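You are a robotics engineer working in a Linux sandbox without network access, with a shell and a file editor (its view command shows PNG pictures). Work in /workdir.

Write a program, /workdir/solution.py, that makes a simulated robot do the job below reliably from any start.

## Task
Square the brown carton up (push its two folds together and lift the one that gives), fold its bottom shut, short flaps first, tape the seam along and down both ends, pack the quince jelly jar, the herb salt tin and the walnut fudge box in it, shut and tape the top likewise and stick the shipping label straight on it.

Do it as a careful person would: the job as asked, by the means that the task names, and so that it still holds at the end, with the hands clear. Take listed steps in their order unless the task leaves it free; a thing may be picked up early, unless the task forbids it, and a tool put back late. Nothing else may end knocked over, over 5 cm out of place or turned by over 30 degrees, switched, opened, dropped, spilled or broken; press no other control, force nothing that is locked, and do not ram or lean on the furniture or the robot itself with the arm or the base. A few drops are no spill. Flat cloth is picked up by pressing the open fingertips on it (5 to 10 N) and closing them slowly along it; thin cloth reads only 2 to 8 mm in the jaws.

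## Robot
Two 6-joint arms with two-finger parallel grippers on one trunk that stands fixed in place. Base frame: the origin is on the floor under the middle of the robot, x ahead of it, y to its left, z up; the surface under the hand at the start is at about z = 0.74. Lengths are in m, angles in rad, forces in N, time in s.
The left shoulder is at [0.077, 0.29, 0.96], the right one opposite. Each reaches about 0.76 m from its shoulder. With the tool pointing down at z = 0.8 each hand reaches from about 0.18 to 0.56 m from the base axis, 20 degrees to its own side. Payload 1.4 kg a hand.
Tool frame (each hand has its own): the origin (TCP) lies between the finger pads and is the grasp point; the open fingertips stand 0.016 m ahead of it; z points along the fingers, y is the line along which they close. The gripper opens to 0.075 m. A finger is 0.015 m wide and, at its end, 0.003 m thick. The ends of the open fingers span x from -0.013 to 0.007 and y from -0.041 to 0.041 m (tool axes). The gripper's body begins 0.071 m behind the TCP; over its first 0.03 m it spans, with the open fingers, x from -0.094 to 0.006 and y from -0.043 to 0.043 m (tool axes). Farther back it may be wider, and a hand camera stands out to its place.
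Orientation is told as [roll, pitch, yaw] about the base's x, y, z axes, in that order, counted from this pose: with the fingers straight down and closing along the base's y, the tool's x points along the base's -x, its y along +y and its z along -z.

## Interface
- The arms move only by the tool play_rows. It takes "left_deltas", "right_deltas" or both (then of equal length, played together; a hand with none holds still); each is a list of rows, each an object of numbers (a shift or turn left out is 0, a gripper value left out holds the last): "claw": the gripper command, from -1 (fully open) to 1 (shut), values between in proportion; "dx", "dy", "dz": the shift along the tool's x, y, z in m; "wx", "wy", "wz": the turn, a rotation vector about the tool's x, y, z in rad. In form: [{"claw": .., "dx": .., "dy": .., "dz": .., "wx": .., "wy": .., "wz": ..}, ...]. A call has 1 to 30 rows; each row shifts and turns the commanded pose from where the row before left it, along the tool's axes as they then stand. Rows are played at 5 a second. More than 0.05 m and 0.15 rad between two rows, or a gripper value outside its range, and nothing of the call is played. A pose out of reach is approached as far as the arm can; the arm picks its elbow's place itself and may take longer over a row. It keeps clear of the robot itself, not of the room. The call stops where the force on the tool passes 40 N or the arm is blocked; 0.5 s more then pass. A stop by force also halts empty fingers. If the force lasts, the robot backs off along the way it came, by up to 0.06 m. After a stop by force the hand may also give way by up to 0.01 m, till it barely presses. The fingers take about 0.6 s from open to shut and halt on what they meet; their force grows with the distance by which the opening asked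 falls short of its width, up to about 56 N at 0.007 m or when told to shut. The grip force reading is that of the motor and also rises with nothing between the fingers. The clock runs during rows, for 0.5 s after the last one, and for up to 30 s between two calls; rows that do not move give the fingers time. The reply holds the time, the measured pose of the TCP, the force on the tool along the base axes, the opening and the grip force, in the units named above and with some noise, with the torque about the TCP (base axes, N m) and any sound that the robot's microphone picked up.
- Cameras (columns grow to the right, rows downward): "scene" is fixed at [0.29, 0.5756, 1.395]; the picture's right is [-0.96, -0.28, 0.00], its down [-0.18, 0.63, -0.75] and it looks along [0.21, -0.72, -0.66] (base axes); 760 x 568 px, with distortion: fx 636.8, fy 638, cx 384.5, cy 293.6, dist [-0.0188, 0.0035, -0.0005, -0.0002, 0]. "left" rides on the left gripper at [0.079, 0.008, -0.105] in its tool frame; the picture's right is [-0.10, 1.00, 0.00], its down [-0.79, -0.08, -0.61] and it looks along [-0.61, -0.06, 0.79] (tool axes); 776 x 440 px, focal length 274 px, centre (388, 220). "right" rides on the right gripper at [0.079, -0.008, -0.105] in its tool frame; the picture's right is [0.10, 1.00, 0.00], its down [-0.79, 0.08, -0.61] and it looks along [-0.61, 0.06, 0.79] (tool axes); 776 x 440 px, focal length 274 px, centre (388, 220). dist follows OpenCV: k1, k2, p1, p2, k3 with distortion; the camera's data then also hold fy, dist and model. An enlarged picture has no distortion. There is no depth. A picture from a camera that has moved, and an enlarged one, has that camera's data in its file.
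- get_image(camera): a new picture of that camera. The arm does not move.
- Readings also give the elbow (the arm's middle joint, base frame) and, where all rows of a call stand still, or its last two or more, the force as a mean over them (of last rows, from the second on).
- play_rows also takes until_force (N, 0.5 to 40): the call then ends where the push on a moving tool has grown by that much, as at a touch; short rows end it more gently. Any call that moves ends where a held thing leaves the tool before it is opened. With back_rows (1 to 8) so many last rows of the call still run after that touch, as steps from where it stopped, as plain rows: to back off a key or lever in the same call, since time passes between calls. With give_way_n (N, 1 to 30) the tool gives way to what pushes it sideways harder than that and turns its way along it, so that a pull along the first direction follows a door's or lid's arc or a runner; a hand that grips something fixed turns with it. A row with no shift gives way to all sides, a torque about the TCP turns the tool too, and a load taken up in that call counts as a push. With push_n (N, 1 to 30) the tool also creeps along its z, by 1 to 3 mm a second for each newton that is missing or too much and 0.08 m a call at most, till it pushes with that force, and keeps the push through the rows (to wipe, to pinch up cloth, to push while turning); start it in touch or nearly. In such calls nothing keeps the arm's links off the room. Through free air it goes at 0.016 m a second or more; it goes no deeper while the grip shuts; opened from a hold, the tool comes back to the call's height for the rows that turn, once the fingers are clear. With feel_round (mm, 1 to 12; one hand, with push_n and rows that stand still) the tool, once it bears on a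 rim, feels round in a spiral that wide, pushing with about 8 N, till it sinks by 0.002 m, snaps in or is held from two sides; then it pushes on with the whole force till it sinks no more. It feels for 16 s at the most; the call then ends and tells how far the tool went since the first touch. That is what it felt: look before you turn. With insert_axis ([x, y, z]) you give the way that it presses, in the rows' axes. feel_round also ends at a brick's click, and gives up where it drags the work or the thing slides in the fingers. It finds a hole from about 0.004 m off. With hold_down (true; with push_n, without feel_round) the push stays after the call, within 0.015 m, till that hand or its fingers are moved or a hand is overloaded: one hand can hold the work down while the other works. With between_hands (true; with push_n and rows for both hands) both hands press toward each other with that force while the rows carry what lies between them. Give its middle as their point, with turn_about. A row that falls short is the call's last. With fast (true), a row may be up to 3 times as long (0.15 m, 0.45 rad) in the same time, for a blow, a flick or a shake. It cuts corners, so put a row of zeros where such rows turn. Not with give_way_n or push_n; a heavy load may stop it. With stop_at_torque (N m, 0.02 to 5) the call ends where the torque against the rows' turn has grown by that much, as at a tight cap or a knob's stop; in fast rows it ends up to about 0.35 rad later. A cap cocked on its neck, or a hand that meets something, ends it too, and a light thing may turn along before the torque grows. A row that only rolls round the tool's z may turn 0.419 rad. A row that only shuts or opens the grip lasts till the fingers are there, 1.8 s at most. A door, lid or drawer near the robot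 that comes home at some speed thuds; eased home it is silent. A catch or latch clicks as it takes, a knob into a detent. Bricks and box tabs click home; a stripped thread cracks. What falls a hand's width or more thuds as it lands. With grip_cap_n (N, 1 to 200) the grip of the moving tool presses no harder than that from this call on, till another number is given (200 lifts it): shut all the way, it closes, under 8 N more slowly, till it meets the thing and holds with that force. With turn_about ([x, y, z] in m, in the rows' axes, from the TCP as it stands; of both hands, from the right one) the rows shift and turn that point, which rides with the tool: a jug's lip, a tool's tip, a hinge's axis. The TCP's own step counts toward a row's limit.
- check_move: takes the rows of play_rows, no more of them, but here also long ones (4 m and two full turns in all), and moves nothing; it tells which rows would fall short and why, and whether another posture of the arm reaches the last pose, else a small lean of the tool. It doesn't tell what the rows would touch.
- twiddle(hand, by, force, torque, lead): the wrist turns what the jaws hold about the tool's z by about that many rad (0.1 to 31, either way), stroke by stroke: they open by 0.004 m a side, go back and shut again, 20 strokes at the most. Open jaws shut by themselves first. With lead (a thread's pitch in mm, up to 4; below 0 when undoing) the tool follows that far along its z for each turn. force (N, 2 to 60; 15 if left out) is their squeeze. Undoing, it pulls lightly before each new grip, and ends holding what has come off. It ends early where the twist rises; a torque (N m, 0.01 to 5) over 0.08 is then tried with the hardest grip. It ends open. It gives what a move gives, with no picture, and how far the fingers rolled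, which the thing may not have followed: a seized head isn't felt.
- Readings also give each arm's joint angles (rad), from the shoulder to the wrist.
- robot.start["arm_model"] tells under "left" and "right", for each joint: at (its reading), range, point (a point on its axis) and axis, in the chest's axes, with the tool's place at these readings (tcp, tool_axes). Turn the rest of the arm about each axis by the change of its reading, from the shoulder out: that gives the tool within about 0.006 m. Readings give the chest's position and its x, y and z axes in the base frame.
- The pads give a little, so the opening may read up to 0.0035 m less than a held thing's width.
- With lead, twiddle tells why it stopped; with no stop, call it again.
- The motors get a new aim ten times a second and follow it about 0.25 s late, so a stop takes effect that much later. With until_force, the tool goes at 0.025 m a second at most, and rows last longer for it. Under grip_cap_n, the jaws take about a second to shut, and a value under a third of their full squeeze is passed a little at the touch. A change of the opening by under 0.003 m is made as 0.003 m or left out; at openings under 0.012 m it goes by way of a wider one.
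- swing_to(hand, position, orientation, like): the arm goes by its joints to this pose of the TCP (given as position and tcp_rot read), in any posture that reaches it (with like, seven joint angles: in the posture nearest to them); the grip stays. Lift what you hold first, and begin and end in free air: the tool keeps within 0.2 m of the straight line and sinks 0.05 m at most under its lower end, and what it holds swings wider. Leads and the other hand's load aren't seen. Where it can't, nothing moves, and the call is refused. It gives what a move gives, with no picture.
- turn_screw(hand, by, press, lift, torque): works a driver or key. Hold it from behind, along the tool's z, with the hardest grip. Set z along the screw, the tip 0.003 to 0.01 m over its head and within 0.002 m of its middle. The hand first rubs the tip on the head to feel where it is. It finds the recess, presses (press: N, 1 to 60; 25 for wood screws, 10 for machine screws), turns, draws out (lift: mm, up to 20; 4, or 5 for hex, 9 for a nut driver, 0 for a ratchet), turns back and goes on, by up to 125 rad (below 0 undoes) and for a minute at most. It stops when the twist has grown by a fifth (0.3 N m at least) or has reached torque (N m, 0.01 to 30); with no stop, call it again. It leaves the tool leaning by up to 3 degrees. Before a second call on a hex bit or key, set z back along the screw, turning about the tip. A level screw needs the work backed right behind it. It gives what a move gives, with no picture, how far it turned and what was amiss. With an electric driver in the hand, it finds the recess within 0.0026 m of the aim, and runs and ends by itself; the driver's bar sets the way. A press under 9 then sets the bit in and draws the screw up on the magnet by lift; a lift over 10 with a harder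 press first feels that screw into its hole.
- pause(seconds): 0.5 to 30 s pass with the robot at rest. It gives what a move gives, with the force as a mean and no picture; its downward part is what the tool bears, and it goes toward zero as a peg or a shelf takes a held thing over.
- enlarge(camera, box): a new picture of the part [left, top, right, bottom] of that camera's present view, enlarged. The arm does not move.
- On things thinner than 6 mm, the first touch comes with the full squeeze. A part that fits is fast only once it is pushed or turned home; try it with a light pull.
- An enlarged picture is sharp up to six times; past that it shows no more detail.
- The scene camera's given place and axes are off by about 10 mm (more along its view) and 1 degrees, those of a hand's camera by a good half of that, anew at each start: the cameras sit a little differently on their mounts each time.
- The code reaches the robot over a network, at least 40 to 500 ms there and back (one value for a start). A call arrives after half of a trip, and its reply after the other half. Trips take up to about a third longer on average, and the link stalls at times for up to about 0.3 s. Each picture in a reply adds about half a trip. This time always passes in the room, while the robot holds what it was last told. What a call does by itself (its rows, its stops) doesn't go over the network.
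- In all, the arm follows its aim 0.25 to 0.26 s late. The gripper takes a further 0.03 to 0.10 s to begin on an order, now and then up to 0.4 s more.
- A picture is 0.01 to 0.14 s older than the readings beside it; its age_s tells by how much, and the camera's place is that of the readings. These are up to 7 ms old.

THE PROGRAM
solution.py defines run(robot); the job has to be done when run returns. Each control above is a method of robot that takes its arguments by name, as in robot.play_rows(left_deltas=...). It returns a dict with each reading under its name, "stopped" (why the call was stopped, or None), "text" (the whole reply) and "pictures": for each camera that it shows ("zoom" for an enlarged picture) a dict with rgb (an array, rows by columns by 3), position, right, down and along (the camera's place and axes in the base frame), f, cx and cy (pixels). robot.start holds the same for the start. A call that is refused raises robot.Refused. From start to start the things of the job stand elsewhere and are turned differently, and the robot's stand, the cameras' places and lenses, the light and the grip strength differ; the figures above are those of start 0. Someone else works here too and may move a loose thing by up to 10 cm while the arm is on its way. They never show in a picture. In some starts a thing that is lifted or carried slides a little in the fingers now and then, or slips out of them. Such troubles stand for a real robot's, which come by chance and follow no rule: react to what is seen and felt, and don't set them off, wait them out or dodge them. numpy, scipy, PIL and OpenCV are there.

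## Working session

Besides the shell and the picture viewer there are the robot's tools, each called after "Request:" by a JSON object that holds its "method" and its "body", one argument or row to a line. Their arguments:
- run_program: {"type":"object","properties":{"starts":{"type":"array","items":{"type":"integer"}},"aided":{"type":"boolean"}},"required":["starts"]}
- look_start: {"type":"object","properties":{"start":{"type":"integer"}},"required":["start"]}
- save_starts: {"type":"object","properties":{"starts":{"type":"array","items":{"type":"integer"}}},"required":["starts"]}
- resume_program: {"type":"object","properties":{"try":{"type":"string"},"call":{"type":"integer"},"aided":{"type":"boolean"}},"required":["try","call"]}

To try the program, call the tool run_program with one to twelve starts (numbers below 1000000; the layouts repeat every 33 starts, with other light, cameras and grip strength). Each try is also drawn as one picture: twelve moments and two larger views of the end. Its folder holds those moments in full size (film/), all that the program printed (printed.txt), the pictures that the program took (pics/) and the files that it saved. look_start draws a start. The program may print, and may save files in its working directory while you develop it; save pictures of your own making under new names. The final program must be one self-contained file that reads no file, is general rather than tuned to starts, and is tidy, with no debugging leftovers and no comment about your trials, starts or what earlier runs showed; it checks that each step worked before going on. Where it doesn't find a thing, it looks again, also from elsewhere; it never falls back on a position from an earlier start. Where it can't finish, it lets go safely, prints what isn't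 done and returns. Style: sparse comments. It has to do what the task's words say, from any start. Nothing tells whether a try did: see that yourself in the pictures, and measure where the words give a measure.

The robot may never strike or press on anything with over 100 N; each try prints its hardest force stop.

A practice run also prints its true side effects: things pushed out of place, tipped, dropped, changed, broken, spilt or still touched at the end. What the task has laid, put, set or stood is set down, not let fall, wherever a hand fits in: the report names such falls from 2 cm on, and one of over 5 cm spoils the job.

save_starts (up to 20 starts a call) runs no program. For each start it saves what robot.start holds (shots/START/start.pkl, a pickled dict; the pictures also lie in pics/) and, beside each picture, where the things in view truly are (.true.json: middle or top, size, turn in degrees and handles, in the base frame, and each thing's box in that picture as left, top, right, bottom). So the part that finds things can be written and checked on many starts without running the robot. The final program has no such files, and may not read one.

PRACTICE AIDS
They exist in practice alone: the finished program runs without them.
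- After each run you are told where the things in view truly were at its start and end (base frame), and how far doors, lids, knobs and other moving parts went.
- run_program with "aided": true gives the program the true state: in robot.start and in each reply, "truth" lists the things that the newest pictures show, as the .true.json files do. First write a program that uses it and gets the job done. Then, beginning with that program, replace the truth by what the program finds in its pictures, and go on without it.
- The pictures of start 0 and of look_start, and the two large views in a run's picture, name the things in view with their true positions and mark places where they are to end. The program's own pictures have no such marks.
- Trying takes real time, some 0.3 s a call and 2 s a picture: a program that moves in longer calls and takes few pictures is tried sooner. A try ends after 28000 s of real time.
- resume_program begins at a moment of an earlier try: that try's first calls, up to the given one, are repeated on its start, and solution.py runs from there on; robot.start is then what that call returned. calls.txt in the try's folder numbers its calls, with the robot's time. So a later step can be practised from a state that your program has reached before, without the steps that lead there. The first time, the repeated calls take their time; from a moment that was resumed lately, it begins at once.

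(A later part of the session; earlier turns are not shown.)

Request:
{"method": "run_program", "body": {
  "starts": [200,204,181,217,218,219,220,221,223,224,225,226],
  "aided": true
}}

```text
start 200: the program ran to its end; ended at 1048 s after 653 calls; force stops 0; side effects: none; picture: runs/099_start200/film.png
truly, at the start (base frame, m): brown carton middle [0.441, -0.183, 0.742], turned -95.0 degrees; quince jelly jar middle [0.452, 0.032, 0.777], turned -88.0 degrees; brown carton inside top [0.394, -0.178, 0.816], turned -95.0 degrees; herb salt tin middle [0.469, 0.134, 0.77], turned -97.0 degrees; walnut fudge box middle [0.365, 0.072, 0.758], turned -101.0 degrees; shipping label middle [0.55, 0.042, 0.815], turned -82.0 degrees; brown carton left bottom flap middle [0.358, -0.142, 0.748], turned to 0.0 degrees (shut 90.0, open 0.0); brown carton front bottom flap middle [0.351, -0.174, 0.742], turned to 0.0 degrees (shut 90.0, open 0.0); brown carton left wall middle [0.444, -0.15, 0.748], turned to 2.0 degrees (shut 90.0, open 0.0); brown carton back bottom flap middle [0.337, -0.319, 0.751], turned to 0.0 degrees (shut 90.0, open 0.0); brown carton right bottom flap middle [0.338, -0.351, 0.744], turned to -0.0 degrees (shut 90.0, open 0.0); brown carton back wall middle [0.427, -0.327, 0.751], turned to 178.0 degrees (shut 90.0, open 0.0); brown carton left top flap middle [0.529, -0.158, 0.748], turned to 0.0 degrees (shut 90.0, open 0.0); brown carton right wall middle [0.424, -0.36, 0.744], turned to 2.0 degrees (shut 90.0, open 0.0); brown carton front top flap middle [0.53, -0.191, 0.742], turned to 0.0 degrees (shut 90.0, open 0.0); brown carton back top flap middle [0.517, -0.335, 0.751], turned to 0.0 degrees (shut 90.0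, open 0.0)
truly, at the end (base frame, m): brown carton middle [0.436, -0.254, 0.795], turned 132.0 degrees; shipping label middle [0.518, -0.178, 0.85], turned -139.0 degrees; brown carton front top flap middle [0.463, -0.229, 0.848], turned to 90.2 degrees (shut 90.0, open 0.0); brown carton right top flap middle [0.444, -0.15, 0.844], turned to 89.9 degrees (shut 90.0, open 0.0); brown carton right wall middle [0.419, -0.123, 0.795], turned to 88.2 degrees (shut 90.0, open 0.0); brown carton back top flap middle [0.516, -0.176, 0.848], turned to 90.0 degrees (shut 90.0, open 0.0); brown carton left top flap middle [0.535, -0.256, 0.844], turned to 89.9 degrees (shut 90.0, open 0.0); brown carton front bottom flap middle [0.463, -0.229, 0.742], turned to 90.0 degrees (shut 90.0, open 0.0); brown carton left wall middle [0.561, -0.282, 0.795], turned to 88.2 degrees (shut 90.0, open 0.0); brown carton back wall middle [0.544, -0.152, 0.795], turned to 91.8 degrees (shut 90.0, open 0.0)
truly, parts that move: brown carton left bottom flap turns from 90 (shut) to 0 (open) degrees: 0 at the start, 0 to 146.9 on the way, 89.7 at the end; brown carton front bottom flap turns from 90 (shut) to 0 (open) degrees: 0 at the start, -16.1 to 90.1 on the way, 90 at the end; brown carton left wall turns from 90 (shut) to 0 (open) degrees: 2 at the start, 2 to 135 on the way, 88.2 at the end; brown carton back bottom flap turns from 90 (shut) to 0 (open) degrees: 0 at the start, -16.6 to 90.4 on the way, 90 at the end; brown carton right bottom flap turns from 90 (shut) to 0 (open) degrees: -0 at the start, -0 to 138.9 on the way, 89.7 at the end; brown carton back wall turns from 90 (shut) to 0 (open) degrees: 178 at the start, 45 to 178 on the way, 91.8 at the end; brown carton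 left top flap turns from 90 (shut) to 0 (open) degrees: 0 at the start, -1.4 to 150.6 on the way, 89.9 at the end; brown carton right wall turns from 90 (shut) to 0 (open) degrees: 2 at the start, 2 to 135 on the way, 88.2 at the end

start 204: the program ran to its end; ended at 958 s after 616 calls; force stops 0; side effects: none; picture: runs/099_start204/film.png
truly, at the start (base frame, m): quince jelly jar middle [0.498, 0.165, 0.777], turned -102.0 degrees; brown carton inside top [0.462, -0.016, 0.816], turned -117.0 degrees; herb salt tin middle [0.504, 0.246, 0.77], turned -82.0 degrees; walnut fudge box middle [0.386, 0.179, 0.758], turned -61.0 degrees; shipping label middle [0.625, 0.173, 0.815], turned -104.0 degrees; brown carton back bottom flap middle [0.357, -0.125, 0.751], turned to 0.0 degrees (shut 90.0, open 0.0); brown carton right bottom flap middle [0.346, -0.156, 0.744], turned to -0.0 degrees (shut 90.0, open 0.0); brown carton front bottom flap middle [0.424, 0.004, 0.742], turned to 0.0 degrees (shut 90.0, open 0.0); brown carton left bottom flap middle [0.442, 0.031, 0.748], turned to 0.0 degrees (shut 90.0, open 0.0); brown carton back wall middle [0.438, -0.166, 0.751], turned to 178.0 degrees (shut 90.0, open 0.0); brown carton right wall middle [0.423, -0.195, 0.744], turned to 2.0 degrees (shut 90.0, open 0.0); brown carton left wall middle [0.519, -0.008, 0.748], turned to 2.0 degrees (shut 90.0, open 0.0); label stand middle [0.654, 0.166, 0.777], turned -104.0 degrees; brown carton back top flap middle [0.518, -0.207, 0.751], turned to 0.0 degrees (shut 90.0, open 0.0); brown carton right top flap middle [0.499, -0.235, 0.744], turned to -0.0 degrees (shut 90.0, open 0.0); brown carton front top flap middle [0.584, -0.078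, 0.742], turned to 0.0 degrees (shut 90.0, open 0.0)
truly, at the end (base frame, m): brown carton middle [0.439, -0.234, 0.795], turned 138.0 degrees; shipping label middle [0.51, -0.151, 0.85], turned -133.0 degrees; brown carton front top flap middle [0.464, -0.206, 0.848], turned to 90.2 degrees (shut 90.0, open 0.0); brown carton right top flap middle [0.436, -0.131, 0.844], turned to 89.8 degrees (shut 90.0, open 0.0); brown carton right wall middle [0.409, -0.106, 0.795], turned to 89.1 degrees (shut 90.0, open 0.0); brown carton back top flap middle [0.512, -0.149, 0.848], turned to 89.9 degrees (shut 90.0, open 0.0); brown carton left top flap middle [0.54, -0.224, 0.844], turned to 89.8 degrees (shut 90.0, open 0.0); brown carton front bottom flap middle [0.464, -0.206, 0.742], turned to 90.0 degrees (shut 90.0, open 0.0); brown carton back wall middle [0.537, -0.121, 0.795], turned to 90.9 degrees (shut 90.0, open 0.0); brown carton left wall middle [0.568, -0.249, 0.795], turned to 89.1 degrees (shut 90.0, open 0.0)
truly, parts that move: brown carton back bottom flap turns from 90 (shut) to 0 (open) degrees: 0 at the start, -17 to 90.3 on the way, 90 at the end; brown carton right bottom flap turns from 90 (shut) to 0 (open) degrees: -0 at the start, -0 to 147.1 on the way, 89.7 at the end; brown carton front bottom flap turns from 90 (shut) to 0 (open) degrees: 0 at the start, -17.1 to 90.2 on the way, 90 at the end; brown carton left bottom flap turns from 90 (shut) to 0 (open) degrees: 0 at the start, 0 to 140.7 on the way, 89.7 at the end; brown carton back wall turns from 90 (shut) to 0 (open) degrees: 178 at the start, 45 to 178 on the way, 90.9 at the end; brown carton right wall turns from 90 (shut) to 0 (open) degrees: 2 at the start, 2 to 135 on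 the way, 89.1 at the end; brown carton left wall turns from 90 (shut) to 0 (open) degrees: 2 at the start, 2 to 135 on the way, 89.1 at the end; brown carton back top flap turns from 90 (shut) to 0 (open) degrees: 0 at the start, -0.2 to 89.9 on the way, 89.9 at the end

start 181: the program ran to its end; ended at 1101 s after 637 calls; force stops 0; side effects: none; picture: runs/099_start181/film.png
truly, at the start (base frame, m): brown carton middle [0.504, -0.198, 0.742], turned -99.0 degrees; quince jelly jar middle [0.449, 0.02, 0.777], turned -95.0 degrees; brown carton inside top [0.458, -0.191, 0.816], turned -99.0 degrees; herb salt tin middle [0.415, 0.137, 0.77], turned -98.0 degrees; walnut fudge box middle [0.325, 0.097, 0.758], turned 109.0 degrees; shipping label middle [0.553, 0.039, 0.815], turned -109.0 degrees; brown carton front bottom flap middle [0.415, -0.185, 0.742], turned to 0.0 degrees (shut 90.0, open 0.0); brown carton left bottom flap middle [0.424, -0.153, 0.748], turned to 0.0 degrees (shut 90.0, open 0.0); brown carton back bottom flap middle [0.394, -0.328, 0.751], turned to 0.0 degrees (shut 90.0, open 0.0); brown carton right bottom flap middle [0.393, -0.361, 0.744], turned to -0.0 degrees (shut 90.0, open 0.0); brown carton left wall middle [0.509, -0.166, 0.748], turned to 2.0 degrees (shut 90.0, open 0.0); brown carton back wall middle [0.483, -0.342, 0.751], turned to 178.0 degrees (shut 90.0, open 0.0); brown carton right wall middle [0.478, -0.374, 0.744], turned to 2.0 degrees (shut 90.0, open 0.0); brown carton left top flap middle [0.594, -0.179, 0.748], turned to 0.0 degrees (shut 90.0, open 0.0); brown carton front top flap middle [0.593, -0.212, 0.742], turned to 0.0 degrees (shut 90.0, open 0.0); brown carton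 back top flap middle [0.572, -0.355, 0.751], turned to 0.0 degrees (shut 90.0, open 0.0)
truly, at the end (base frame, m): brown carton middle [0.433, -0.251, 0.795], turned 132.0 degrees; shipping label middle [0.519, -0.179, 0.85], turned -139.0 degrees; brown carton front top flap middle [0.461, -0.227, 0.848], turned to 90.2 degrees (shut 90.0, open 0.0); brown carton right top flap middle [0.441, -0.147, 0.844], turned to 90.0 degrees (shut 90.0, open 0.0); brown carton right wall middle [0.416, -0.12, 0.795], turned to 88.1 degrees (shut 90.0, open 0.0); brown carton back top flap middle [0.513, -0.174, 0.848], turned to 90.3 degrees (shut 90.0, open 0.0); brown carton left top flap middle [0.533, -0.253, 0.844], turned to 90.0 degrees (shut 90.0, open 0.0); brown carton front bottom flap middle [0.461, -0.227, 0.742], turned to 90.0 degrees (shut 90.0, open 0.0); brown carton left wall middle [0.558, -0.28, 0.795], turned to 88.1 degrees (shut 90.0, open 0.0); brown carton back wall middle [0.541, -0.149, 0.795], turned to 91.9 degrees (shut 90.0, open 0.0)
truly, parts that move: brown carton front bottom flap turns from 90 (shut) to 0 (open) degrees: 0 at the start, -17.4 to 90.3 on the way, 90 at the end; brown carton left bottom flap turns from 90 (shut) to 0 (open) degrees: 0 at the start, 0 to 144.4 on the way, 89.7 at the end; brown carton back bottom flap turns from 90 (shut) to 0 (open) degrees: 0 at the start, -15.9 to 90.4 on the way, 90 at the end; brown carton right bottom flap turns from 90 (shut) to 0 (open) degrees: -0 at the start, -0.1 to 142.7 on the way, 89.7 at the end; brown carton left wall turns from 90 (shut) to 0 (open) degrees: 2 at the start, 2 to 135 on the way, 88.1 at the end; brown carton back wall turns from 90 (shut) to 0 (open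) degrees: 178 at the start, 45 to 178 on the way, 91.9 at the end; brown carton right wall turns from 90 (shut) to 0 (open) degrees: 2 at the start, 2 to 135 on the way, 88.1 at the end; brown carton left top flap turns from 90 (shut) to 0 (open) degrees: 0 at the start, -1.5 to 148 on the way, 90 at the end

start 217: the program ran to its end; ended at 952 s after 614 calls; force stops 0; side effects: none; picture: runs/099_start217/film.png
truly, at the start (base frame, m): brown carton middle [0.467, -0.061, 0.742], turned -87.0 degrees; quince jelly jar middle [0.457, 0.126, 0.777], turned -108.0 degrees; brown carton inside top [0.42, -0.063, 0.816], turned -87.0 degrees; herb salt tin middle [0.437, 0.228, 0.77], turned -90.0 degrees; walnut fudge box middle [0.331, 0.201, 0.758], turned -79.0 degrees; shipping label middle [0.564, 0.148, 0.815], turned -81.0 degrees; brown carton front bottom flap middle [0.377, -0.065, 0.742], turned to 0.0 degrees (shut 90.0, open 0.0); brown carton left bottom flap middle [0.379, -0.032, 0.748], turned to 0.0 degrees (shut 90.0, open 0.0); brown carton back bottom flap middle [0.384, -0.21, 0.751], turned to 0.0 degrees (shut 90.0, open 0.0); brown carton left wall middle [0.465, -0.028, 0.748], turned to 2.0 degrees (shut 90.0, open 0.0); brown carton back wall middle [0.474, -0.205, 0.751], turned to 178.0 degrees (shut 90.0, open 0.0); brown carton left top flap middle [0.552, -0.024, 0.748], turned to 0.0 degrees (shut 90.0, open 0.0); brown carton front top flap middle [0.557, -0.056, 0.742], turned to 0.0 degrees (shut 90.0, open 0.0); brown carton back top flap middle [0.564, -0.201, 0.751], turned to 0.0 degrees (shut 90.0, open 0.0); red tape gun middle [0.513, -0.381, 0.769], turned -3.0 degrees; label stand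 middle [0.593, 0.152, 0.777], turned -81.0 degrees
truly, at the end (base frame, m): brown carton middle [0.434, -0.256, 0.795], turned 132.0 degrees; walnut fudge box middle [0.514, -0.178, 0.765], turned 132.0 degrees; shipping label middle [0.517, -0.184, 0.85], turned -141.0 degrees; brown carton front top flap middle [0.461, -0.231, 0.848], turned to 90.2 degrees (shut 90.0, open 0.0); brown carton right top flap middle [0.441, -0.152, 0.844], turned to 90.0 degrees (shut 90.0, open 0.0); brown carton right wall middle [0.416, -0.125, 0.795], turned to 88.4 degrees (shut 90.0, open 0.0); brown carton back top flap middle [0.514, -0.178, 0.848], turned to 90.3 degrees (shut 90.0, open 0.0); brown carton left top flap middle [0.534, -0.257, 0.844], turned to 90.0 degrees (shut 90.0, open 0.0); brown carton right bottom flap middle [0.441, -0.152, 0.745], turned to 89.7 degrees (shut 90.0, open 0.0); brown carton left wall middle [0.56, -0.284, 0.795], turned to 88.4 degrees (shut 90.0, open 0.0); brown carton back wall middle [0.541, -0.153, 0.795], turned to 91.6 degrees (shut 90.0, open 0.0)
truly, parts that move: brown carton front bottom flap turns from 90 (shut) to 0 (open) degrees: 0 at the start, -20 to 90 on the way, 90 at the end; brown carton left bottom flap turns from 90 (shut) to 0 (open) degrees: 0 at the start, -0.3 to 145.2 on the way, 89.7 at the end; brown carton back bottom flap turns from 90 (shut) to 0 (open) degrees: 0 at the start, -13.6 to 90.4 on the way, 90 at the end; brown carton left wall turns from 90 (shut) to 0 (open) degrees: 2 at the start, 2 to 135 on the way, 88.4 at the end; brown carton back wall turns from 90 (shut) to 0 (open) degrees: 178 at the start, 45 to 178 on the way, 91.6 at the end; brown carton left top flap turns from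 90 (shut) to 0 (open) degrees: 0 at the start, -1.4 to 145.1 on the way, 90 at the end; brown carton front top flap turns from 90 (shut) to 0 (open) degrees: 0 at the start, -0.6 to 90.3 on the way, 90.2 at the end; brown carton back top flap turns from 90 (shut) to 0 (open) degrees: 0 at the start, -0.4 to 90.3 on the way, 90.3 at the end

start 218: the program ran to its end; ended at 1097 s after 675 calls; force stops 0; side effects: none; picture: runs/099_start218/film.png
truly, at the start (base frame, m): brown carton middle [0.427, -0.097, 0.742], turned -85.0 degrees; quince jelly jar middle [0.446, 0.132, 0.777], turned -101.0 degrees; brown carton inside top [0.38, -0.101, 0.816], turned -85.0 degrees; herb salt tin middle [0.439, 0.212, 0.77], turned -90.0 degrees; walnut fudge box middle [0.337, 0.16, 0.758], turned 11.0 degrees; shipping label middle [0.553, 0.185, 0.815], turned -118.0 degrees; brown carton left bottom flap middle [0.338, -0.072, 0.748], turned to 0.0 degrees (shut 90.0, open 0.0); brown carton front bottom flap middle [0.337, -0.105, 0.742], turned to 0.0 degrees (shut 90.0, open 0.0); brown carton back bottom flap middle [0.35, -0.25, 0.751], turned to 0.0 degrees (shut 90.0, open 0.0); brown carton left wall middle [0.424, -0.065, 0.748], turned to 2.0 degrees (shut 90.0, open 0.0); brown carton right bottom flap middle [0.357, -0.282, 0.744], turned to -0.0 degrees (shut 90.0, open 0.0); brown carton back wall middle [0.44, -0.242, 0.751], turned to 178.0 degrees (shut 90.0, open 0.0); brown carton right wall middle [0.442, -0.274, 0.744], turned to 2.0 degrees (shut 90.0, open 0.0); brown carton left top flap middle [0.51, -0.057, 0.748], turned to 0.0 degrees (shut 90.0, open 0.0); brown carton front top flap middle [0.516, -0.089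, 0.742], turned to 0.0 degrees (shut 90.0, open 0.0); brown carton back top flap middle [0.529, -0.234, 0.751], turned to 0.0 degrees (shut 90.0, open 0.0)
truly, at the end (base frame, m): brown carton middle [0.431, -0.254, 0.795], turned 132.0 degrees; shipping label middle [0.507, -0.184, 0.85], turned -138.0 degrees; brown carton front top flap middle [0.458, -0.23, 0.848], turned to 90.2 degrees (shut 90.0, open 0.0); brown carton right top flap middle [0.439, -0.15, 0.844], turned to 89.9 degrees (shut 90.0, open 0.0); brown carton right wall middle [0.414, -0.123, 0.795], turned to 88.0 degrees (shut 90.0, open 0.0); brown carton back top flap middle [0.511, -0.176, 0.848], turned to 90.2 degrees (shut 90.0, open 0.0); brown carton left top flap middle [0.53, -0.256, 0.844], turned to 89.9 degrees (shut 90.0, open 0.0); brown carton left wall middle [0.556, -0.283, 0.795], turned to 88.0 degrees (shut 90.0, open 0.0); brown carton back wall middle [0.539, -0.152, 0.795], turned to 92.0 degrees (shut 90.0, open 0.0)
truly, parts that move: brown carton left bottom flap turns from 90 (shut) to 0 (open) degrees: 0 at the start, 0 to 144.3 on the way, 89.7 at the end; brown carton front bottom flap turns from 90 (shut) to 0 (open) degrees: 0 at the start, -17.9 to 90.1 on the way, 90 at the end; brown carton back bottom flap turns from 90 (shut) to 0 (open) degrees: 0 at the start, -16.3 to 90.3 on the way, 90 at the end; brown carton left wall turns from 90 (shut) to 0 (open) degrees: 2 at the start, 2 to 135 on the way, 88 at the end; brown carton right bottom flap turns from 90 (shut) to 0 (open) degrees: -0 at the start, -0 to 141.5 on the way, 89.7 at the end; brown carton back wall turns from 90 (shut) to 0 (open) degrees: 178 at the start, 45 to 178 on the way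, 92 at the end; brown carton right wall turns from 90 (shut) to 0 (open) degrees: 2 at the start, 2 to 135 on the way, 88 at the end; brown carton left top flap turns from 90 (shut) to 0 (open) degrees: 0 at the start, -1.4 to 147.5 on the way, 89.9 at the end

start 219: the program ran to its end; ended at 1067 s after 651 calls; force stops 0; side effects: none; picture: runs/099_start219/film.png
truly, at the start (base frame, m): brown carton middle [0.419, -0.021, 0.742], turned -63.0 degrees; quince jelly jar middle [0.451, 0.168, 0.777], turned -97.0 degrees; brown carton inside top [0.377, -0.043, 0.816], turned -63.0 degrees; herb salt tin middle [0.447, 0.286, 0.77], turned -112.0 degrees; walnut fudge box middle [0.327, 0.249, 0.758], turned -121.0 degrees; shipping label middle [0.565, 0.207, 0.815], turned -87.0 degrees; brown carton left bottom flap middle [0.328, -0.032, 0.748], turned to 0.0 degrees (shut 90.0, open 0.0); brown carton front bottom flap middle [0.339, -0.063, 0.742], turned to 0.0 degrees (shut 90.0, open 0.0); brown carton left wall middle [0.404, 0.008, 0.748], turned to 2.0 degrees (shut 90.0, open 0.0); brown carton back bottom flap middle [0.406, -0.191, 0.751], turned to 0.0 degrees (shut 90.0, open 0.0); brown carton left top flap middle [0.481, 0.047, 0.748], turned to 0.0 degrees (shut 90.0, open 0.0); brown carton right bottom flap middle [0.424, -0.219, 0.744], turned to -0.0 degrees (shut 90.0, open 0.0); brown carton back wall middle [0.486, -0.15, 0.751], turned to 178.0 degrees (shut 90.0, open 0.0); brown carton front top flap middle [0.499, 0.02, 0.742], turned to 0.0 degrees (shut 90.0, open 0.0); label stand middle [0.594, 0.208, 0.777], turned -87.0 degrees; brown carton right wall middle [0.501, -0.179, 0.744], turned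 to 2.0 degrees (shut 90.0, open 0.0)
truly, at the end (base frame, m): brown carton middle [0.458, -0.239, 0.795], turned 146.0 degrees; shipping label middle [0.518, -0.151, 0.85], turned -126.0 degrees; brown carton right top flap middle [0.441, -0.137, 0.844], turned to 90.0 degrees (shut 90.0, open 0.0); brown carton front top flap middle [0.478, -0.209, 0.848], turned to 90.2 degrees (shut 90.0, open 0.0); brown carton right wall middle [0.41, -0.117, 0.795], turned to 88.8 degrees (shut 90.0, open 0.0); brown carton back top flap middle [0.518, -0.145, 0.848], turned to 90.3 degrees (shut 90.0, open 0.0); brown carton left top flap middle [0.556, -0.217, 0.844], turned to 90.0 degrees (shut 90.0, open 0.0); red tape gun middle [0.456, -0.345, 0.769], turned 11.0 degrees; brown carton front bottom flap middle [0.478, -0.209, 0.742], turned to 90.0 degrees (shut 90.0, open 0.0); brown carton back wall middle [0.539, -0.115, 0.795], turned to 91.2 degrees (shut 90.0, open 0.0)
truly, parts that move: brown carton left bottom flap turns from 90 (shut) to 0 (open) degrees: 0 at the start, 0 to 141.7 on the way, 89.8 at the end; brown carton front bottom flap turns from 90 (shut) to 0 (open) degrees: 0 at the start, -18.5 to 90.3 on the way, 90 at the end; brown carton left wall turns from 90 (shut) to 0 (open) degrees: 2 at the start, 2 to 133.8 on the way, 88.8 at the end; brown carton back bottom flap turns from 90 (shut) to 0 (open) degrees: 0 at the start, -16.2 to 90.3 on the way, 90 at the end; brown carton left top flap turns from 90 (shut) to 0 (open) degrees: 0 at the start, -1.4 to 143.9 on the way, 90 at the end; brown carton right bottom flap turns from 90 (shut) to 0 (open) degrees: -0 at the start, -0.6 to 144.2 on the way, 89.7 at the end; brown carton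 back wall turns from 90 (shut) to 0 (open) degrees: 178 at the start, 46.2 to 178 on the way, 91.2 at the end; brown carton front top flap turns from 90 (shut) to 0 (open) degrees: 0 at the start, -0.9 to 90.3 on the way, 90.2 at the end

start 220: the program ran to its end; ended at 1430 s after 748 calls; force stops 0; side effects: none; picture: runs/099_start220/film.png
truly, at the start (base frame, m): brown carton middle [0.478, -0.128, 0.742], turned -61.0 degrees; quince jelly jar middle [0.492, 0.051, 0.777], turned -103.0 degrees; brown carton inside top [0.436, -0.151, 0.816], turned -61.0 degrees; herb salt tin middle [0.483, 0.14, 0.77], turned -105.0 degrees; walnut fudge box middle [0.384, 0.078, 0.758], turned 113.0 degrees; shipping label middle [0.612, 0.091, 0.815], turned -119.0 degrees; brown carton left bottom flap middle [0.386, -0.141, 0.748], turned to 0.0 degrees (shut 90.0, open 0.0); brown carton front bottom flap middle [0.399, -0.171, 0.742], turned to 0.0 degrees (shut 90.0, open 0.0); brown carton left wall middle [0.462, -0.1, 0.748], turned to 2.0 degrees (shut 90.0, open 0.0); brown carton back bottom flap middle [0.468, -0.299, 0.751], turned to 0.0 degrees (shut 90.0, open 0.0); brown carton left top flap middle [0.538, -0.059, 0.748], turned to 0.0 degrees (shut 90.0, open 0.0); brown carton front top flap middle [0.557, -0.085, 0.742], turned to 0.0 degrees (shut 90.0, open 0.0); brown carton right bottom flap middle [0.487, -0.326, 0.744], turned to -0.0 degrees (shut 90.0, open 0.0); brown carton back wall middle [0.547, -0.256, 0.751], turned to 178.0 degrees (shut 90.0, open 0.0); brown carton right wall middle [0.563, -0.285, 0.744], turned to 2.0 degrees (shut 90.0, open 0.0); brown carton back top flap middle [0.626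, -0.213, 0.751], turned to 0.0 degrees (shut 90.0, open 0.0)
truly, at the end (base frame, m): brown carton middle [0.433, -0.251, 0.795], turned 131.0 degrees; shipping label middle [0.516, -0.18, 0.85], turned -139.0 degrees; brown carton front top flap middle [0.46, -0.226, 0.848], turned to 90.2 degrees (shut 90.0, open 0.0); brown carton right top flap middle [0.442, -0.148, 0.844], turned to 90.0 degrees (shut 90.0, open 0.0); brown carton right wall middle [0.417, -0.121, 0.795], turned to 89.0 degrees (shut 90.0, open 0.0); brown carton back top flap middle [0.515, -0.175, 0.848], turned to 90.3 degrees (shut 90.0, open 0.0); brown carton left top flap middle [0.533, -0.254, 0.844], turned to 90.0 degrees (shut 90.0, open 0.0); brown carton front bottom flap middle [0.46, -0.226, 0.742], turned to 90.0 degrees (shut 90.0, open 0.0); brown carton left wall middle [0.558, -0.281, 0.795], turned to 89.0 degrees (shut 90.0, open 0.0); brown carton back wall middle [0.543, -0.151, 0.795], turned to 91.0 degrees (shut 90.0, open 0.0)
truly, parts that move: brown carton left bottom flap turns from 90 (shut) to 0 (open) degrees: 0 at the start, 0 to 144.6 on the way, 89.7 at the end; brown carton front bottom flap turns from 90 (shut) to 0 (open) degrees: 0 at the start, -16.9 to 90.3 on the way, 90 at the end; brown carton left wall turns from 90 (shut) to 0 (open) degrees: 2 at the start, 2 to 135 on the way, 89 at the end; brown carton back bottom flap turns from 90 (shut) to 0 (open) degrees: 0 at the start, -16.8 to 90.4 on the way, 90 at the end; brown carton left top flap turns from 90 (shut) to 0 (open) degrees: 0 at the start, -1.5 to 137.8 on the way, 90 at the end; brown carton front top flap turns from 90 (shut) to 0 (open) degrees: 0 at the start, -1.2 to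 90.3 on the way, 90.2 at the end; brown carton right bottom flap turns from 90 (shut) to 0 (open) degrees: -0 at the start, -0.1 to 147.1 on the way, 89.7 at the end; brown carton back wall turns from 90 (shut) to 0 (open) degrees: 178 at the start, 45 to 178 on the way, 91 at the end

start 221: the program ran to its end; ended at 1269 s after 783 calls; force stops 0; side effects: none; picture: runs/099_start221/film.png
truly, at the start (base frame, m): brown carton middle [0.543, -0.111, 0.742], turned -108.0 degrees; quince jelly jar middle [0.519, 0.063, 0.777], turned -106.0 degrees; brown carton inside top [0.498, -0.096, 0.816], turned -108.0 degrees; herb salt tin middle [0.54, 0.164, 0.77], turned -62.0 degrees; walnut fudge box middle [0.432, 0.134, 0.758], turned -95.0 degrees; shipping label middle [0.681, 0.127, 0.815], turned -122.0 degrees; brown carton back bottom flap middle [0.413, -0.22, 0.751], turned to 0.0 degrees (shut 90.0, open 0.0); brown carton right bottom flap middle [0.406, -0.253, 0.744], turned to -0.0 degrees (shut 90.0, open 0.0); brown carton front bottom flap middle [0.458, -0.083, 0.742], turned to 0.0 degrees (shut 90.0, open 0.0); brown carton left bottom flap middle [0.471, -0.053, 0.748], turned to 0.0 degrees (shut 90.0, open 0.0); brown carton back wall middle [0.498, -0.248, 0.751], turned to 178.0 degrees (shut 90.0, open 0.0); brown carton left wall middle [0.553, -0.08, 0.748], turned to 2.0 degrees (shut 90.0, open 0.0); brown carton back top flap middle [0.584, -0.276, 0.751], turned to 0.0 degrees (shut 90.0, open 0.0); brown carton front top flap middle [0.629, -0.139, 0.742], turned to 0.0 degrees (shut 90.0, open 0.0); brown carton left top flap middle [0.635, -0.106, 0.748], turned to 0.0 degrees (shut 90.0,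 open 0.0)
truly, at the end (base frame, m): brown carton middle [0.432, -0.255, 0.795], turned 132.0 degrees; walnut fudge box middle [0.505, -0.175, 0.765], turned 132.0 degrees; shipping label middle [0.513, -0.183, 0.85], turned -138.0 degrees; brown carton front top flap middle [0.46, -0.23, 0.848], turned to 90.2 degrees (shut 90.0, open 0.0); brown carton right top flap middle [0.44, -0.152, 0.844], turned to 90.0 degrees (shut 90.0, open 0.0); brown carton right wall middle [0.415, -0.125, 0.795], turned to 88.8 degrees (shut 90.0, open 0.0); brown carton back top flap middle [0.514, -0.178, 0.848], turned to 90.3 degrees (shut 90.0, open 0.0); brown carton left top flap middle [0.533, -0.257, 0.844], turned to 90.0 degrees (shut 90.0, open 0.0); brown carton right bottom flap middle [0.44, -0.152, 0.745], turned to 89.7 degrees (shut 90.0, open 0.0); brown carton back wall middle [0.541, -0.153, 0.795], turned to 91.2 degrees (shut 90.0, open 0.0); brown carton left wall middle [0.558, -0.283, 0.795], turned to 88.8 degrees (shut 90.0, open 0.0)
truly, parts that move: brown carton back bottom flap turns from 90 (shut) to 0 (open) degrees: 0 at the start, -14.9 to 90.4 on the way, 90 at the end; brown carton right bottom flap turns from 90 (shut) to 0 (open) degrees: -0 at the start, -0 to 145.7 on the way, 89.7 at the end; brown carton front bottom flap turns from 90 (shut) to 0 (open) degrees: 0 at the start, -21.1 to 90.3 on the way, 90 at the end; brown carton left bottom flap turns from 90 (shut) to 0 (open) degrees: 0 at the start, 0 to 143 on the way, 89.7 at the end; brown carton back wall turns from 90 (shut) to 0 (open) degrees: 178 at the start, 45 to 178 on the way, 91.2 at the end; brown carton left wall turns from 90 (shut) to 0 (open) degrees: 2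 at the start, 2 to 135 on the way, 88.8 at the end; brown carton back top flap turns from 90 (shut) to 0 (open) degrees: 0 at the start, -0.5 to 90.3 on the way, 90.3 at the end; brown carton front top flap turns from 90 (shut) to 0 (open) degrees: 0 at the start, 0 to 90.3 on the way, 90.2 at the end

start 223: the program crashed; ended at 183 s after 73 calls; force stops 0; side effects: none; picture: runs/099_start223/film.png
truly, at the start (base frame, m): brown carton middle [0.446, -0.051, 0.742], turned -60.0 degrees; quince jelly jar middle [0.437, 0.115, 0.777], turned -108.0 degrees; brown carton inside top [0.405, -0.075, 0.816], turned -60.0 degrees; herb salt tin middle [0.44, 0.205, 0.77], turned -112.0 degrees; walnut fudge box middle [0.332, 0.191, 0.758], turned -96.0 degrees; shipping label middle [0.599, 0.132, 0.815], turned -53.0 degrees; brown carton left bottom flap middle [0.355, -0.066, 0.748], turned to 0.0 degrees (shut 90.0, open 0.0); brown carton front bottom flap middle [0.368, -0.096, 0.742], turned to 0.0 degrees (shut 90.0, open 0.0); brown carton back bottom flap middle [0.441, -0.221, 0.751], turned to 0.0 degrees (shut 90.0, open 0.0); brown carton left wall middle [0.429, -0.023, 0.748], turned to 2.0 degrees (shut 90.0, open 0.0); brown carton back wall middle [0.519, -0.176, 0.751], turned to 178.0 degrees (shut 90.0, open 0.0); brown carton left top flap middle [0.504, 0.021, 0.748], turned to 0.0 degrees (shut 90.0, open 0.0); brown carton front top flap middle [0.524, -0.005, 0.742], turned to 0.0 degrees (shut 90.0, open 0.0); brown carton back top flap middle [0.597, -0.13, 0.751], turned to 0.0 degrees (shut 90.0, open 0.0)
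truly, at the end (base frame, m): brown carton middle [0.446, -0.051, 0.742], turned -60.0 degrees; quince jelly jar middle [0.437, 0.115, 0.777], turned -108.0 degrees; brown carton inside top [0.405, -0.075, 0.816], turned -60.0 degrees; herb salt tin middle [0.44, 0.204, 0.77], turned -115.0 degrees; walnut fudge box middle [0.332, 0.191, 0.758], turned -96.0 degrees; shipping label middle [0.599, 0.132, 0.815], turned -53.0 degrees; label stand middle [0.622, 0.15, 0.777], turned -53.0 degrees; brown carton left top flap middle [0.504, 0.021, 0.748], turned to 0.0 degrees (shut 90.0, open 0.0); brown carton left wall middle [0.429, -0.023, 0.748], turned to 2.0 degrees (shut 90.0, open 0.0); brown carton front top flap middle [0.524, -0.005, 0.742], turned to 0.0 degrees (shut 90.0, open 0.0); brown carton left bottom flap middle [0.355, -0.066, 0.748], turned to 0.0 degrees (shut 90.0, open 0.0); brown carton front bottom flap middle [0.368, -0.096, 0.742], turned to 0.0 degrees (shut 90.0, open 0.0); brown carton back top flap middle [0.597, -0.13, 0.751], turned to 0.0 degrees (shut 90.0, open 0.0); brown carton back bottom flap middle [0.441, -0.221, 0.751], turned to 0.0 degrees (shut 90.0, open 0.0); brown carton back wall middle [0.519, -0.176, 0.751], turned to 178.0 degrees (shut 90.0, open 0.0); brown carton right bottom flap middle [0.461, -0.248, 0.744], turned to -0.0 degrees (shut 90.0, open 0.0)
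truly, parts that move: brown carton left bottom flap turns from 90 (shut) to 0 (open) degrees: 0 at the start, 0 to 0 on the way, 0 at the end; brown carton front bottom flap turns from 90 (shut) to 0 (open) degrees: 0 at the start, 0 to 0 on the way, 0 at the end; brown carton back bottom flap turns from 90 (shut) to 0 (open) degrees: 0 at the start, 0 to 0 on the way, 0 at the end; brown carton left wall turns from 90 (shut) to 0 (open) degrees: 2 at the start, 2 to 2 on the way, 2 at the end; brown carton back wall turns from 90 (shut) to 0 (open) degrees: 178 at the start, 178 to 178 on the way, 178 at the end; brown carton left top flap turns from 90 (shut) to 0 (open) degrees: 0 at the start, 0 to 0 on the way, 0 at the end; brown carton front top flap turns from 90 (shut) to 0 (open) degrees: 0 at the start, 0 to 0 on the way, 0 at the end; brown carton back top flap turns from 90 (shut) to 0 (open) degrees: 0 at the start, 0 to 0 on the way, 0 at the end
Traceback (most recent call last):
  File "solution.py", line 3, in run
    def run(robot): start(robot,range(11))
                    ~~~~~^^^^^^^^^^^^^^^^^
  File "/workdir/dev/lab.py", line 180, in start
    else: STEPS[k][1](g); g.mark(f's{k}')
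          ~~~~~~~~~~~^^^
  File "/workdir/src/m_job.py", line 203, in square
    persist(rig, next_step, lambda c: on_end(c) and rad(85) < c.angle < rad(99), 16)
    ~~~~~~~^^^^^^^^^^^^^^^^^^^^^^^^^^^^^^^^^^^^^^^^^^^^^^^^^^^^^^^^^^^^^^^^^^^^^^^^^
  File "/workdir/src/m_job.py", line 165, in persist
    action(rig)
    ~~~~~~^^^^^
  File "/workdir/src/m_job.py", line 200, in next_step
    lay_flat_open(rig)
    ~~~~~~~~~~~~~^^^^^
  File "/workdir/src/m_job.py", line 180, in lay_flat_open
    make_room(rig, flat, sliding)
    ~~~~~~~~~^^^^^^^^^^^^^^^^^^^^
  File "/workdir/src/j_pack.py", line 123, in make_room
    if distance(rig.things[name][''], low).min() < 0.025:
                ~~~~~~~~~~^^^^^^
KeyError: 'tin'

start 224: the program ran to its end; ended at 1009 s after 649 calls; force stops 0; side effects: none; picture: runs/099_start224/film.png
truly, at the start (base frame, m): quince jelly jar middle [0.457, 0.129, 0.777], turned -104.0 degrees; brown carton inside top [0.411, -0.044, 0.816], turned -114.0 degrees; herb salt tin middle [0.475, 0.209, 0.77], turned -91.0 degrees; walnut fudge box middle [0.342, 0.216, 0.758], turned -138.0 degrees; shipping label middle [0.574, 0.174, 0.815], turned -103.0 degrees; brown carton back bottom flap middle [0.312, -0.158, 0.751], turned to 0.0 degrees (shut 90.0, open 0.0); brown carton front bottom flap middle [0.372, -0.026, 0.742], turned to 0.0 degrees (shut 90.0, open 0.0); brown carton right bottom flap middle [0.302, -0.189, 0.744], turned to -0.0 degrees (shut 90.0, open 0.0); brown carton back wall middle [0.394, -0.195, 0.751], turned to 178.0 degrees (shut 90.0, open 0.0); brown carton left bottom flap middle [0.389, 0.002, 0.748], turned to 0.0 degrees (shut 90.0, open 0.0); brown carton right wall middle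 [0.38, -0.225, 0.744], turned to 2.0 degrees (shut 90.0, open 0.0); brown carton left wall middle [0.467, -0.034, 0.748], turned to 2.0 degrees (shut 90.0, open 0.0); brown carton back top flap middle [0.476, -0.232, 0.751], turned to 0.0 degrees (shut 90.0, open 0.0); brown carton right top flap middle [0.459, -0.26, 0.744], turned to -0.0 degrees (shut 90.0, open 0.0); brown carton front top flap middle [0.536, -0.1, 0.742], turned to 0.0 degrees (shut 90.0, open 0.0); brown carton left top flap middle [0.546, -0.069, 0.748], turned to 0.0 degrees (shut 90.0, open 0.0)
truly, at the end (base frame, m): brown carton middle [0.429, -0.251, 0.795], turned 132.0 degrees; shipping label middle [0.514, -0.18, 0.85], turned -139.0 degrees; brown carton front top flap middle [0.456, -0.226, 0.848], turned to 90.2 degrees (shut 90.0, open 0.0); brown carton right top flap middle [0.437, -0.148, 0.844], turned to 90.0 degrees (shut 90.0, open 0.0); brown carton right wall middle [0.412, -0.121, 0.795], turned to 88.9 degrees (shut 90.0, open 0.0); brown carton back top flap middle [0.51, -0.174, 0.848], turned to 90.3 degrees (shut 90.0, open 0.0); brown carton left top flap middle [0.529, -0.253, 0.844], turned to 90.0 degrees (shut 90.0, open 0.0); brown carton front bottom flap middle [0.456, -0.226, 0.742], turned to 90.0 degrees (shut 90.0, open 0.0); brown carton left wall middle [0.555, -0.28, 0.795], turned to 88.9 degrees (shut 90.0, open 0.0); brown carton back wall middle [0.537, -0.15, 0.795], turned to 91.1 degrees (shut 90.0, open 0.0)
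truly, parts that move: brown carton back bottom flap turns from 90 (shut) to 0 (open) degrees: 0 at the start, -18.8 to 90.4 on the way, 90.1 at the end; brown carton front bottom flap turns from 90 (shut) to 0 (open) degrees: 0 at the start, -15.3 to 90.3 on the way, 90 at the end; brown carton right bottom flap turns from 90 (shut) to 0 (open) degrees: -0 at the start, -0 to 144.8 on the way, 89.7 at the end; brown carton back wall turns from 90 (shut) to 0 (open) degrees: 178 at the start, 45 to 178 on the way, 91.1 at the end; brown carton left bottom flap turns from 90 (shut) to 0 (open) degrees: 0 at the start, 0 to 141.3 on the way, 89.7 at the end; brown carton right wall turns from 90 (shut) to 0 (open) degrees: 2 at the start, 2 to 135 on the way, 88.9 at the end; brown carton left wall turns from 90 (shut) to 0 (open) degrees: 2 at the start, 2 to 135 on the way, 88.9 at the end; brown carton back top flap turns from 90 (shut) to 0 (open) degrees: 0 at the start, -0.2 to 90.3 on the way, 90.3 at the end

start 225: the program ran to its end; ended at 1255 s after 653 calls; force stops 0; side effects: none; picture: runs/099_start225/film.png
truly, at the start (base frame, m): brown carton middle [0.495, -0.017, 0.742], turned -90.0 degrees; quince jelly jar middle [0.496, 0.16, 0.777], turned -90.0 degrees; brown carton inside top [0.448, -0.017, 0.816], turned -90.0 degrees; herb salt tin middle [0.496, 0.26, 0.77], turned -90.0 degrees; walnut fudge box middle [0.399, 0.229, 0.758], turned -113.0 degrees; shipping label middle [0.609, 0.2, 0.815], turned -90.0 degrees; brown carton front bottom flap middle [0.405, -0.017, 0.742], turned to 0.0 degrees (shut 90.0, open 0.0); brown carton left bottom flap middle [0.409, 0.015, 0.748], turned to 0.0 degrees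 (shut 90.0, open 0.0); brown carton back bottom flap middle [0.405, -0.162, 0.751], turned to 0.0 degrees (shut 90.0, open 0.0); brown carton right bottom flap middle [0.409, -0.195, 0.744], turned to -0.0 degrees (shut 90.0, open 0.0); brown carton left wall middle [0.496, 0.015, 0.748], turned to 2.0 degrees (shut 90.0, open 0.0); brown carton back wall middle [0.495, -0.162, 0.751], turned to 178.0 degrees (shut 90.0, open 0.0); brown carton right wall middle [0.495, -0.195, 0.744], turned to 2.0 degrees (shut 90.0, open 0.0); brown carton left top flap middle [0.582, 0.015, 0.748], turned to 0.0 degrees (shut 90.0, open 0.0); brown carton front top flap middle [0.586, -0.017, 0.742], turned to 0.0 degrees (shut 90.0, open 0.0); brown carton back top flap middle [0.586, -0.162, 0.751], turned to 0.0 degrees (shut 90.0, open 0.0)
truly, at the end (base frame, m): brown carton middle [0.427, -0.253, 0.795], turned 132.0 degrees; shipping label middle [0.513, -0.185, 0.85], turned -136.0 degrees; brown carton front top flap middle [0.454, -0.228, 0.848], turned to 90.2 degrees (shut 90.0, open 0.0); brown carton right top flap middle [0.435, -0.15, 0.844], turned to 90.0 degrees (shut 90.0, open 0.0); brown carton right wall middle [0.409, -0.123, 0.795], turned to 89.0 degrees (shut 90.0, open 0.0); brown carton back top flap middle [0.508, -0.176, 0.848], turned to 90.3 degrees (shut 90.0, open 0.0); brown carton left top flap middle [0.528, -0.254, 0.844], turned to 90.0 degrees (shut 90.0, open 0.0); brown carton front bottom flap middle [0.454, -0.228, 0.742], turned to 90.0 degrees (shut 90.0, open 0.0); brown carton left wall middle [0.553, -0.281, 0.795], turned to 89.0 degrees (shut 90.0, open 0.0); brown carton back wall middle [0.536, -0.151, 0.795], turned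 to 91.0 degrees (shut 90.0, open 0.0); red tape gun middle [0.511, -0.39, 0.769], turned 0.0 degrees
truly, parts that move: brown carton front bottom flap turns from 90 (shut) to 0 (open) degrees: 0 at the start, -19.9 to 90.3 on the way, 90 at the end; brown carton left bottom flap turns from 90 (shut) to 0 (open) degrees: 0 at the start, 0 to 142.8 on the way, 89.8 at the end; brown carton back bottom flap turns from 90 (shut) to 0 (open) degrees: 0 at the start, -16.6 to 90.3 on the way, 90 at the end; brown carton right bottom flap turns from 90 (shut) to 0 (open) degrees: -0 at the start, -0 to 139.3 on the way, 89.7 at the end; brown carton left wall turns from 90 (shut) to 0 (open) degrees: 2 at the start, 2 to 135 on the way, 89 at the end; brown carton back wall turns from 90 (shut) to 0 (open) degrees: 178 at the start, 45 to 178 on the way, 91 at the end; brown carton right wall turns from 90 (shut) to 0 (open) degrees: 2 at the start, 2 to 135 on the way, 89 at the end; brown carton left top flap turns from 90 (shut) to 0 (open) degrees: 0 at the start, -1.5 to 139.4 on the way, 90 at the end

start 226: the program ran to its end; ended at 1034 s after 611 calls; force stops 0; side effects: herb salt tin was let fall 4 cm into its place; picture: runs/099_start226/film.png
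truly, at the start (base frame, m): brown carton middle [0.502, -0.115, 0.742], turned -70.0 degrees; quince jelly jar middle [0.441, 0.062, 0.777], turned -93.0 degrees; brown carton inside top [0.457, -0.131, 0.816], turned -70.0 degrees; herb salt tin middle [0.459, 0.178, 0.77], turned -104.0 degrees; walnut fudge box middle [0.369, 0.151, 0.758], turned -92.0 degrees; shipping label middle [0.566, 0.078, 0.815], turned -80.0 degrees; brown carton left bottom flap middle [0.409, -0.113, 0.748], turned to 0.0 degrees (shut 90.0, open 0.0); brown carton front bottom flap middle [0.417, -0.145, 0.742], turned to 0.0 degrees (shut 90.0, open 0.0); brown carton back bottom flap middle [0.466, -0.282, 0.751], turned to 0.0 degrees (shut 90.0, open 0.0); brown carton left wall middle [0.49, -0.084, 0.748], turned to 2.0 degrees (shut 90.0, open 0.0); brown carton right bottom flap middle [0.481, -0.311, 0.744], turned to -0.0 degrees (shut 90.0, open 0.0); label stand middle [0.595, 0.083, 0.777], turned -80.0 degrees; brown carton back wall middle [0.551, -0.251, 0.751], turned to 178.0 degrees (shut 90.0, open 0.0); brown carton left top flap middle [0.572, -0.055, 0.748], turned to 0.0 degrees (shut 90.0, open 0.0); brown carton right wall middle [0.562, -0.282, 0.744], turned to 2.0 degrees (shut 90.0, open 0.0); brown carton front top flap middle [0.586, -0.084, 0.742], turned to 0.0 degrees (shut 90.0, open 0.0)
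truly, at the end (base frame, m): brown carton middle [0.436, -0.255, 0.795], turned 133.0 degrees; herb salt tin middle [0.391, -0.008, 0.766], turned -82.0 degrees; walnut fudge box middle [0.516, -0.179, 0.765], turned 134.0 degrees; shipping label middle [0.566, 0.078, 0.815], turned -80.0 degrees; brown carton front top flap middle [0.436, -0.255, 0.885], turned to -0.0 degrees (shut 90.0, open 0.0); brown carton right top flap middle [0.415, -0.124, 0.881], turned to -1.4 degrees (shut 90.0, open 0.0); brown carton right wall middle [0.416, -0.125, 0.795], turned to 88.2 degrees (shut 90.0, open 0.0); brown carton back top flap middle [0.541, -0.151, 0.885], turned to 0.8 degrees (shut 90.0, open 0.0); brown carton left top flap middle [0.563, -0.281, 0.881], turned to -1.5 degrees (shut 90.0, open 0.0); brown carton right bottom flap middle [0.442, -0.151, 0.746], turned to 89.9 degrees (shut 90.0, open 0.0); brown carton front bottom flap middle [0.463, -0.23, 0.742], turned to 90.2 degrees (shut 90.0, open 0.0); brown carton back wall middle [0.542, -0.15, 0.795], turned to 91.8 degrees (shut 90.0, open 0.0); brown carton left wall middle [0.562, -0.281, 0.795], turned to 88.2 degrees (shut 90.0, open 0.0); brown carton left bottom flap middle [0.536, -0.254, 0.746], turned to 89.9 degrees (shut 90.0, open 0.0)
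truly, parts that move: brown carton left bottom flap turns from 90 (shut) to 0 (open) degrees: 0 at the start, 0 to 143.1 on the way, 89.9 at the end; brown carton front bottom flap turns from 90 (shut) to 0 (open) degrees: 0 at the start, -19.5 to 90.3 on the way, 90.2 at the end; brown carton back bottom flap turns from 90 (shut) to 0 (open) degrees: 0 at the start, -16.2 to 90.4 on the way, 90.2 at the end; brown carton left wall turns from 90 (shut) to 0 (open) degrees: 2 at the start, 2 to 135 on the way, 88.2 at the end; brown carton right bottom flap turns from 90 (shut) to 0 (open) degrees: -0 at the start, -0.1 to 147 on the way, 89.9 at the end; brown carton back wall turns from 90 (shut) to 0 (open) degrees: 178 at the start, 45 to 178 on the way, 91.8 at the end; brown carton left top flap turns from 90 (shut) to 0 (open) degrees: 0 at the start, -1.5 to 0 on the way, -1.5 at the end; brown carton right wall turns from 90 (shut) to 0 (open) degrees: 2 at the start, 2 to 135 on the way, 88.2 at the end
```

```bash
cd /workdir; grep -E "HITCH|BAD|SHORT|stopped|FAILED|thud" runs/099_*/log.txt | grep -v "(HITCH" | cut -c6-230; echo; cut -c1-230 runs/099_start223/log.txt | tail -40
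```

```text
099_start181/log.txt:[123 235s] open_up [ 480 -243  793] yaw=-98 up=-0.00 wall=42.9  | err=[ 1.9  5.8 -1.3] rot=[-0.  -0.1 -0.7] wall-1.0 fb-8 slr:0.58/2.1 BAD
099_start181/log.txt:[127 244s] stand_up? [ 480 -243  793] yaw=-98 up=-0.00 wall=42.9  | err=[-0.7  6.4 -2.1] rot=[-0.1 -0.   0.6] wall-1.8 bb-6 fb-6 slr:0.61/2.0 BAD
099_start181/log.txt:  TEXT 129 stopped in row 3 (right hand): the held thing left the tool; the commanded pose is now the measured one
099_start200/log.txt:  TEXT 148 stopped in row 4 (right hand): the held thing left the tool; the commanded pose is now the measured one
099_start217/log.txt:  TEXT 99 stopped in row 4 (right hand): the held thing left the tool; the commanded pose is now the measured one
099_start218/log.txt:  TEXT 142 stopped in row 3 (right hand): the held thing left the tool; the commanded pose is now the measured one
099_start219/log.txt:[616 983s] HITCH no free way for the right hand
099_start219/log.txt:  SHORT 620 move let_be left hand out of reach, approached as far as the arm can
099_start220/log.txt:[589 1132s] HITCH the tape does not run all the way
099_start221/log.txt:  TEXT 255 stopped in row 9 (right hand): the held thing left the tool; the commanded pose is now the measured one
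099_start221/log.txt:[255 418s] HITCH the arm was stopped (stopped in row 9 (right hand): the held thing left the tool; the commanded pose is now the measured one)
099_start221/log.txt:Starting afresh, since the arm was stopped (stopped in row 9 (right hand): the held thing left the tool; the commanded pose is now the measured one).
099_start221/log.txt:[623 1010s] HITCH the tape does not run all the way
099_start223/log.txt:  TEXT 65 stopped in row 4 (left hand): the held thing left the tool; the commanded pose is now the measured one
099_start223/log.txt:[65 175s] HITCH the arm was stopped (stopped in row 4 (left hand): the held thing left the tool; the commanded pose is now the measured one)
099_start223/log.txt:Starting afresh, since the arm was stopped (stopped in row 4 (left hand): the held thing left the tool; the commanded pose is now the measured one).
099_start224/log.txt:  TEXT 148 stopped in row 4 (right hand): the held thing left the tool; the commanded pose is now the measured one
099_start226/log.txt:[150 290s] open_up [ 531 -177  746] yaw=-77 up=0.00 wall=2.0  | err=[ 0.6 10.2 -1.6] rot=[-0.   0.1  0.3] wall-1.1 rb-7 slr:0.54/2.5 BAD
099_start226/log.txt:[437 752s] turn_over [ 416 -180  795] yaw=115 up=-1.00 wall=91.8  | err=[-0.4 -1.1 71.5] rot=[-0.   0.  -0.3] wall-2.6 bb+89 rb+89 lb+91 fb+89 rt-90 lt-92 ft-89 slr:0.54/2.0 BAD
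099_start226/log.txt:  TEXT 540 stopped in row 5 (right hand): the held thing left the tool; the commanded pose is now the measured one
099_start226/log.txt:[540 940s] HITCH the arm was stopped (stopped in row 5 (right hand): the held thing left the tool; the commanded pose is now the measured one)
099_start226/log.txt:Starting afresh, since the arm was stopped (stopped in row 5 (right hand): the held thing left the tool; the commanded pose is now the measured one).
099_start226/log.txt:[560 971s] HITCH the left hand finds no way to take the tin
099_start226/log.txt:[573 987s] HITCH the left hand finds no way to take the tin
099_start226/log.txt:[586 1003s] HITCH the left hand finds no way to take the tin
099_start226/log.txt:[599 1019s] HITCH the left hand finds no way to take the tin
099_start226/log.txt:FAILED 6 the left hand finds no way to take the tin

  cal 0.52 0.28 [-0.1  0.9 -1.   5.3  0.9  3.1] [ -1   1   3   3 -19] [-0.1  0.4 -0.2  0.8 -2.1 -0.8] [ 1 -1  6 -7 -7] flat [445 -51] -59.0 off [-1  0] 0.7
  found box [2 0] jar [ 1 -1] tin [ 3 -1] gun [-3  2] label [ 2 -3] table [ 252 -773] 0.0 1.2599999999999998 3
MARK s0 call 45
[47 138s] pick_up gun at [ 534 -452] moved [ 2 -3] err [-0.6 -1.2] 0.2 tilt 0 1
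[59 158s] put_down gun at [ 377 -668] moved [17 -8] err [-1.8 -0.2] 0.7 tilt 0 1
MARK s1 call 59
[62 168s] pick_up tin at [440 204] moved [1 0] err [ 3.8 -0.9] 0.0 tilt 0 1
  TEXT 65 stopped in row 4 (left hand): the held thing left the tool; the commanded pose is now the measured one
[65 175s] HITCH the arm was stopped (stopped in row 4 (left hand): the held thing left the tool; the commanded pose is now the measured one)
[66 175s] (HITCH the arm was stopped (stopped in row 4 (left hand): the held thing left the tool; the commanded pose is now the measured one)) [ 482 -113  746] yaw=-59 up=0.00 wall=2.0  l:[-221  125   68] e=[0 0 0] r:[  74 -277  3
Starting afresh, since the arm was stopped (stopped in row 4 (left hand): the held thing left the tool; the commanded pose is now the measured one).
[73 181s] persist [ 482 -113  746] yaw=-59 up=0.00 wall=2.0  | err=[ 0.7  0.4 -0.3] rot=[-0.   0.1 -0.5] wall+0.0  slr:0.80/1.0 
```

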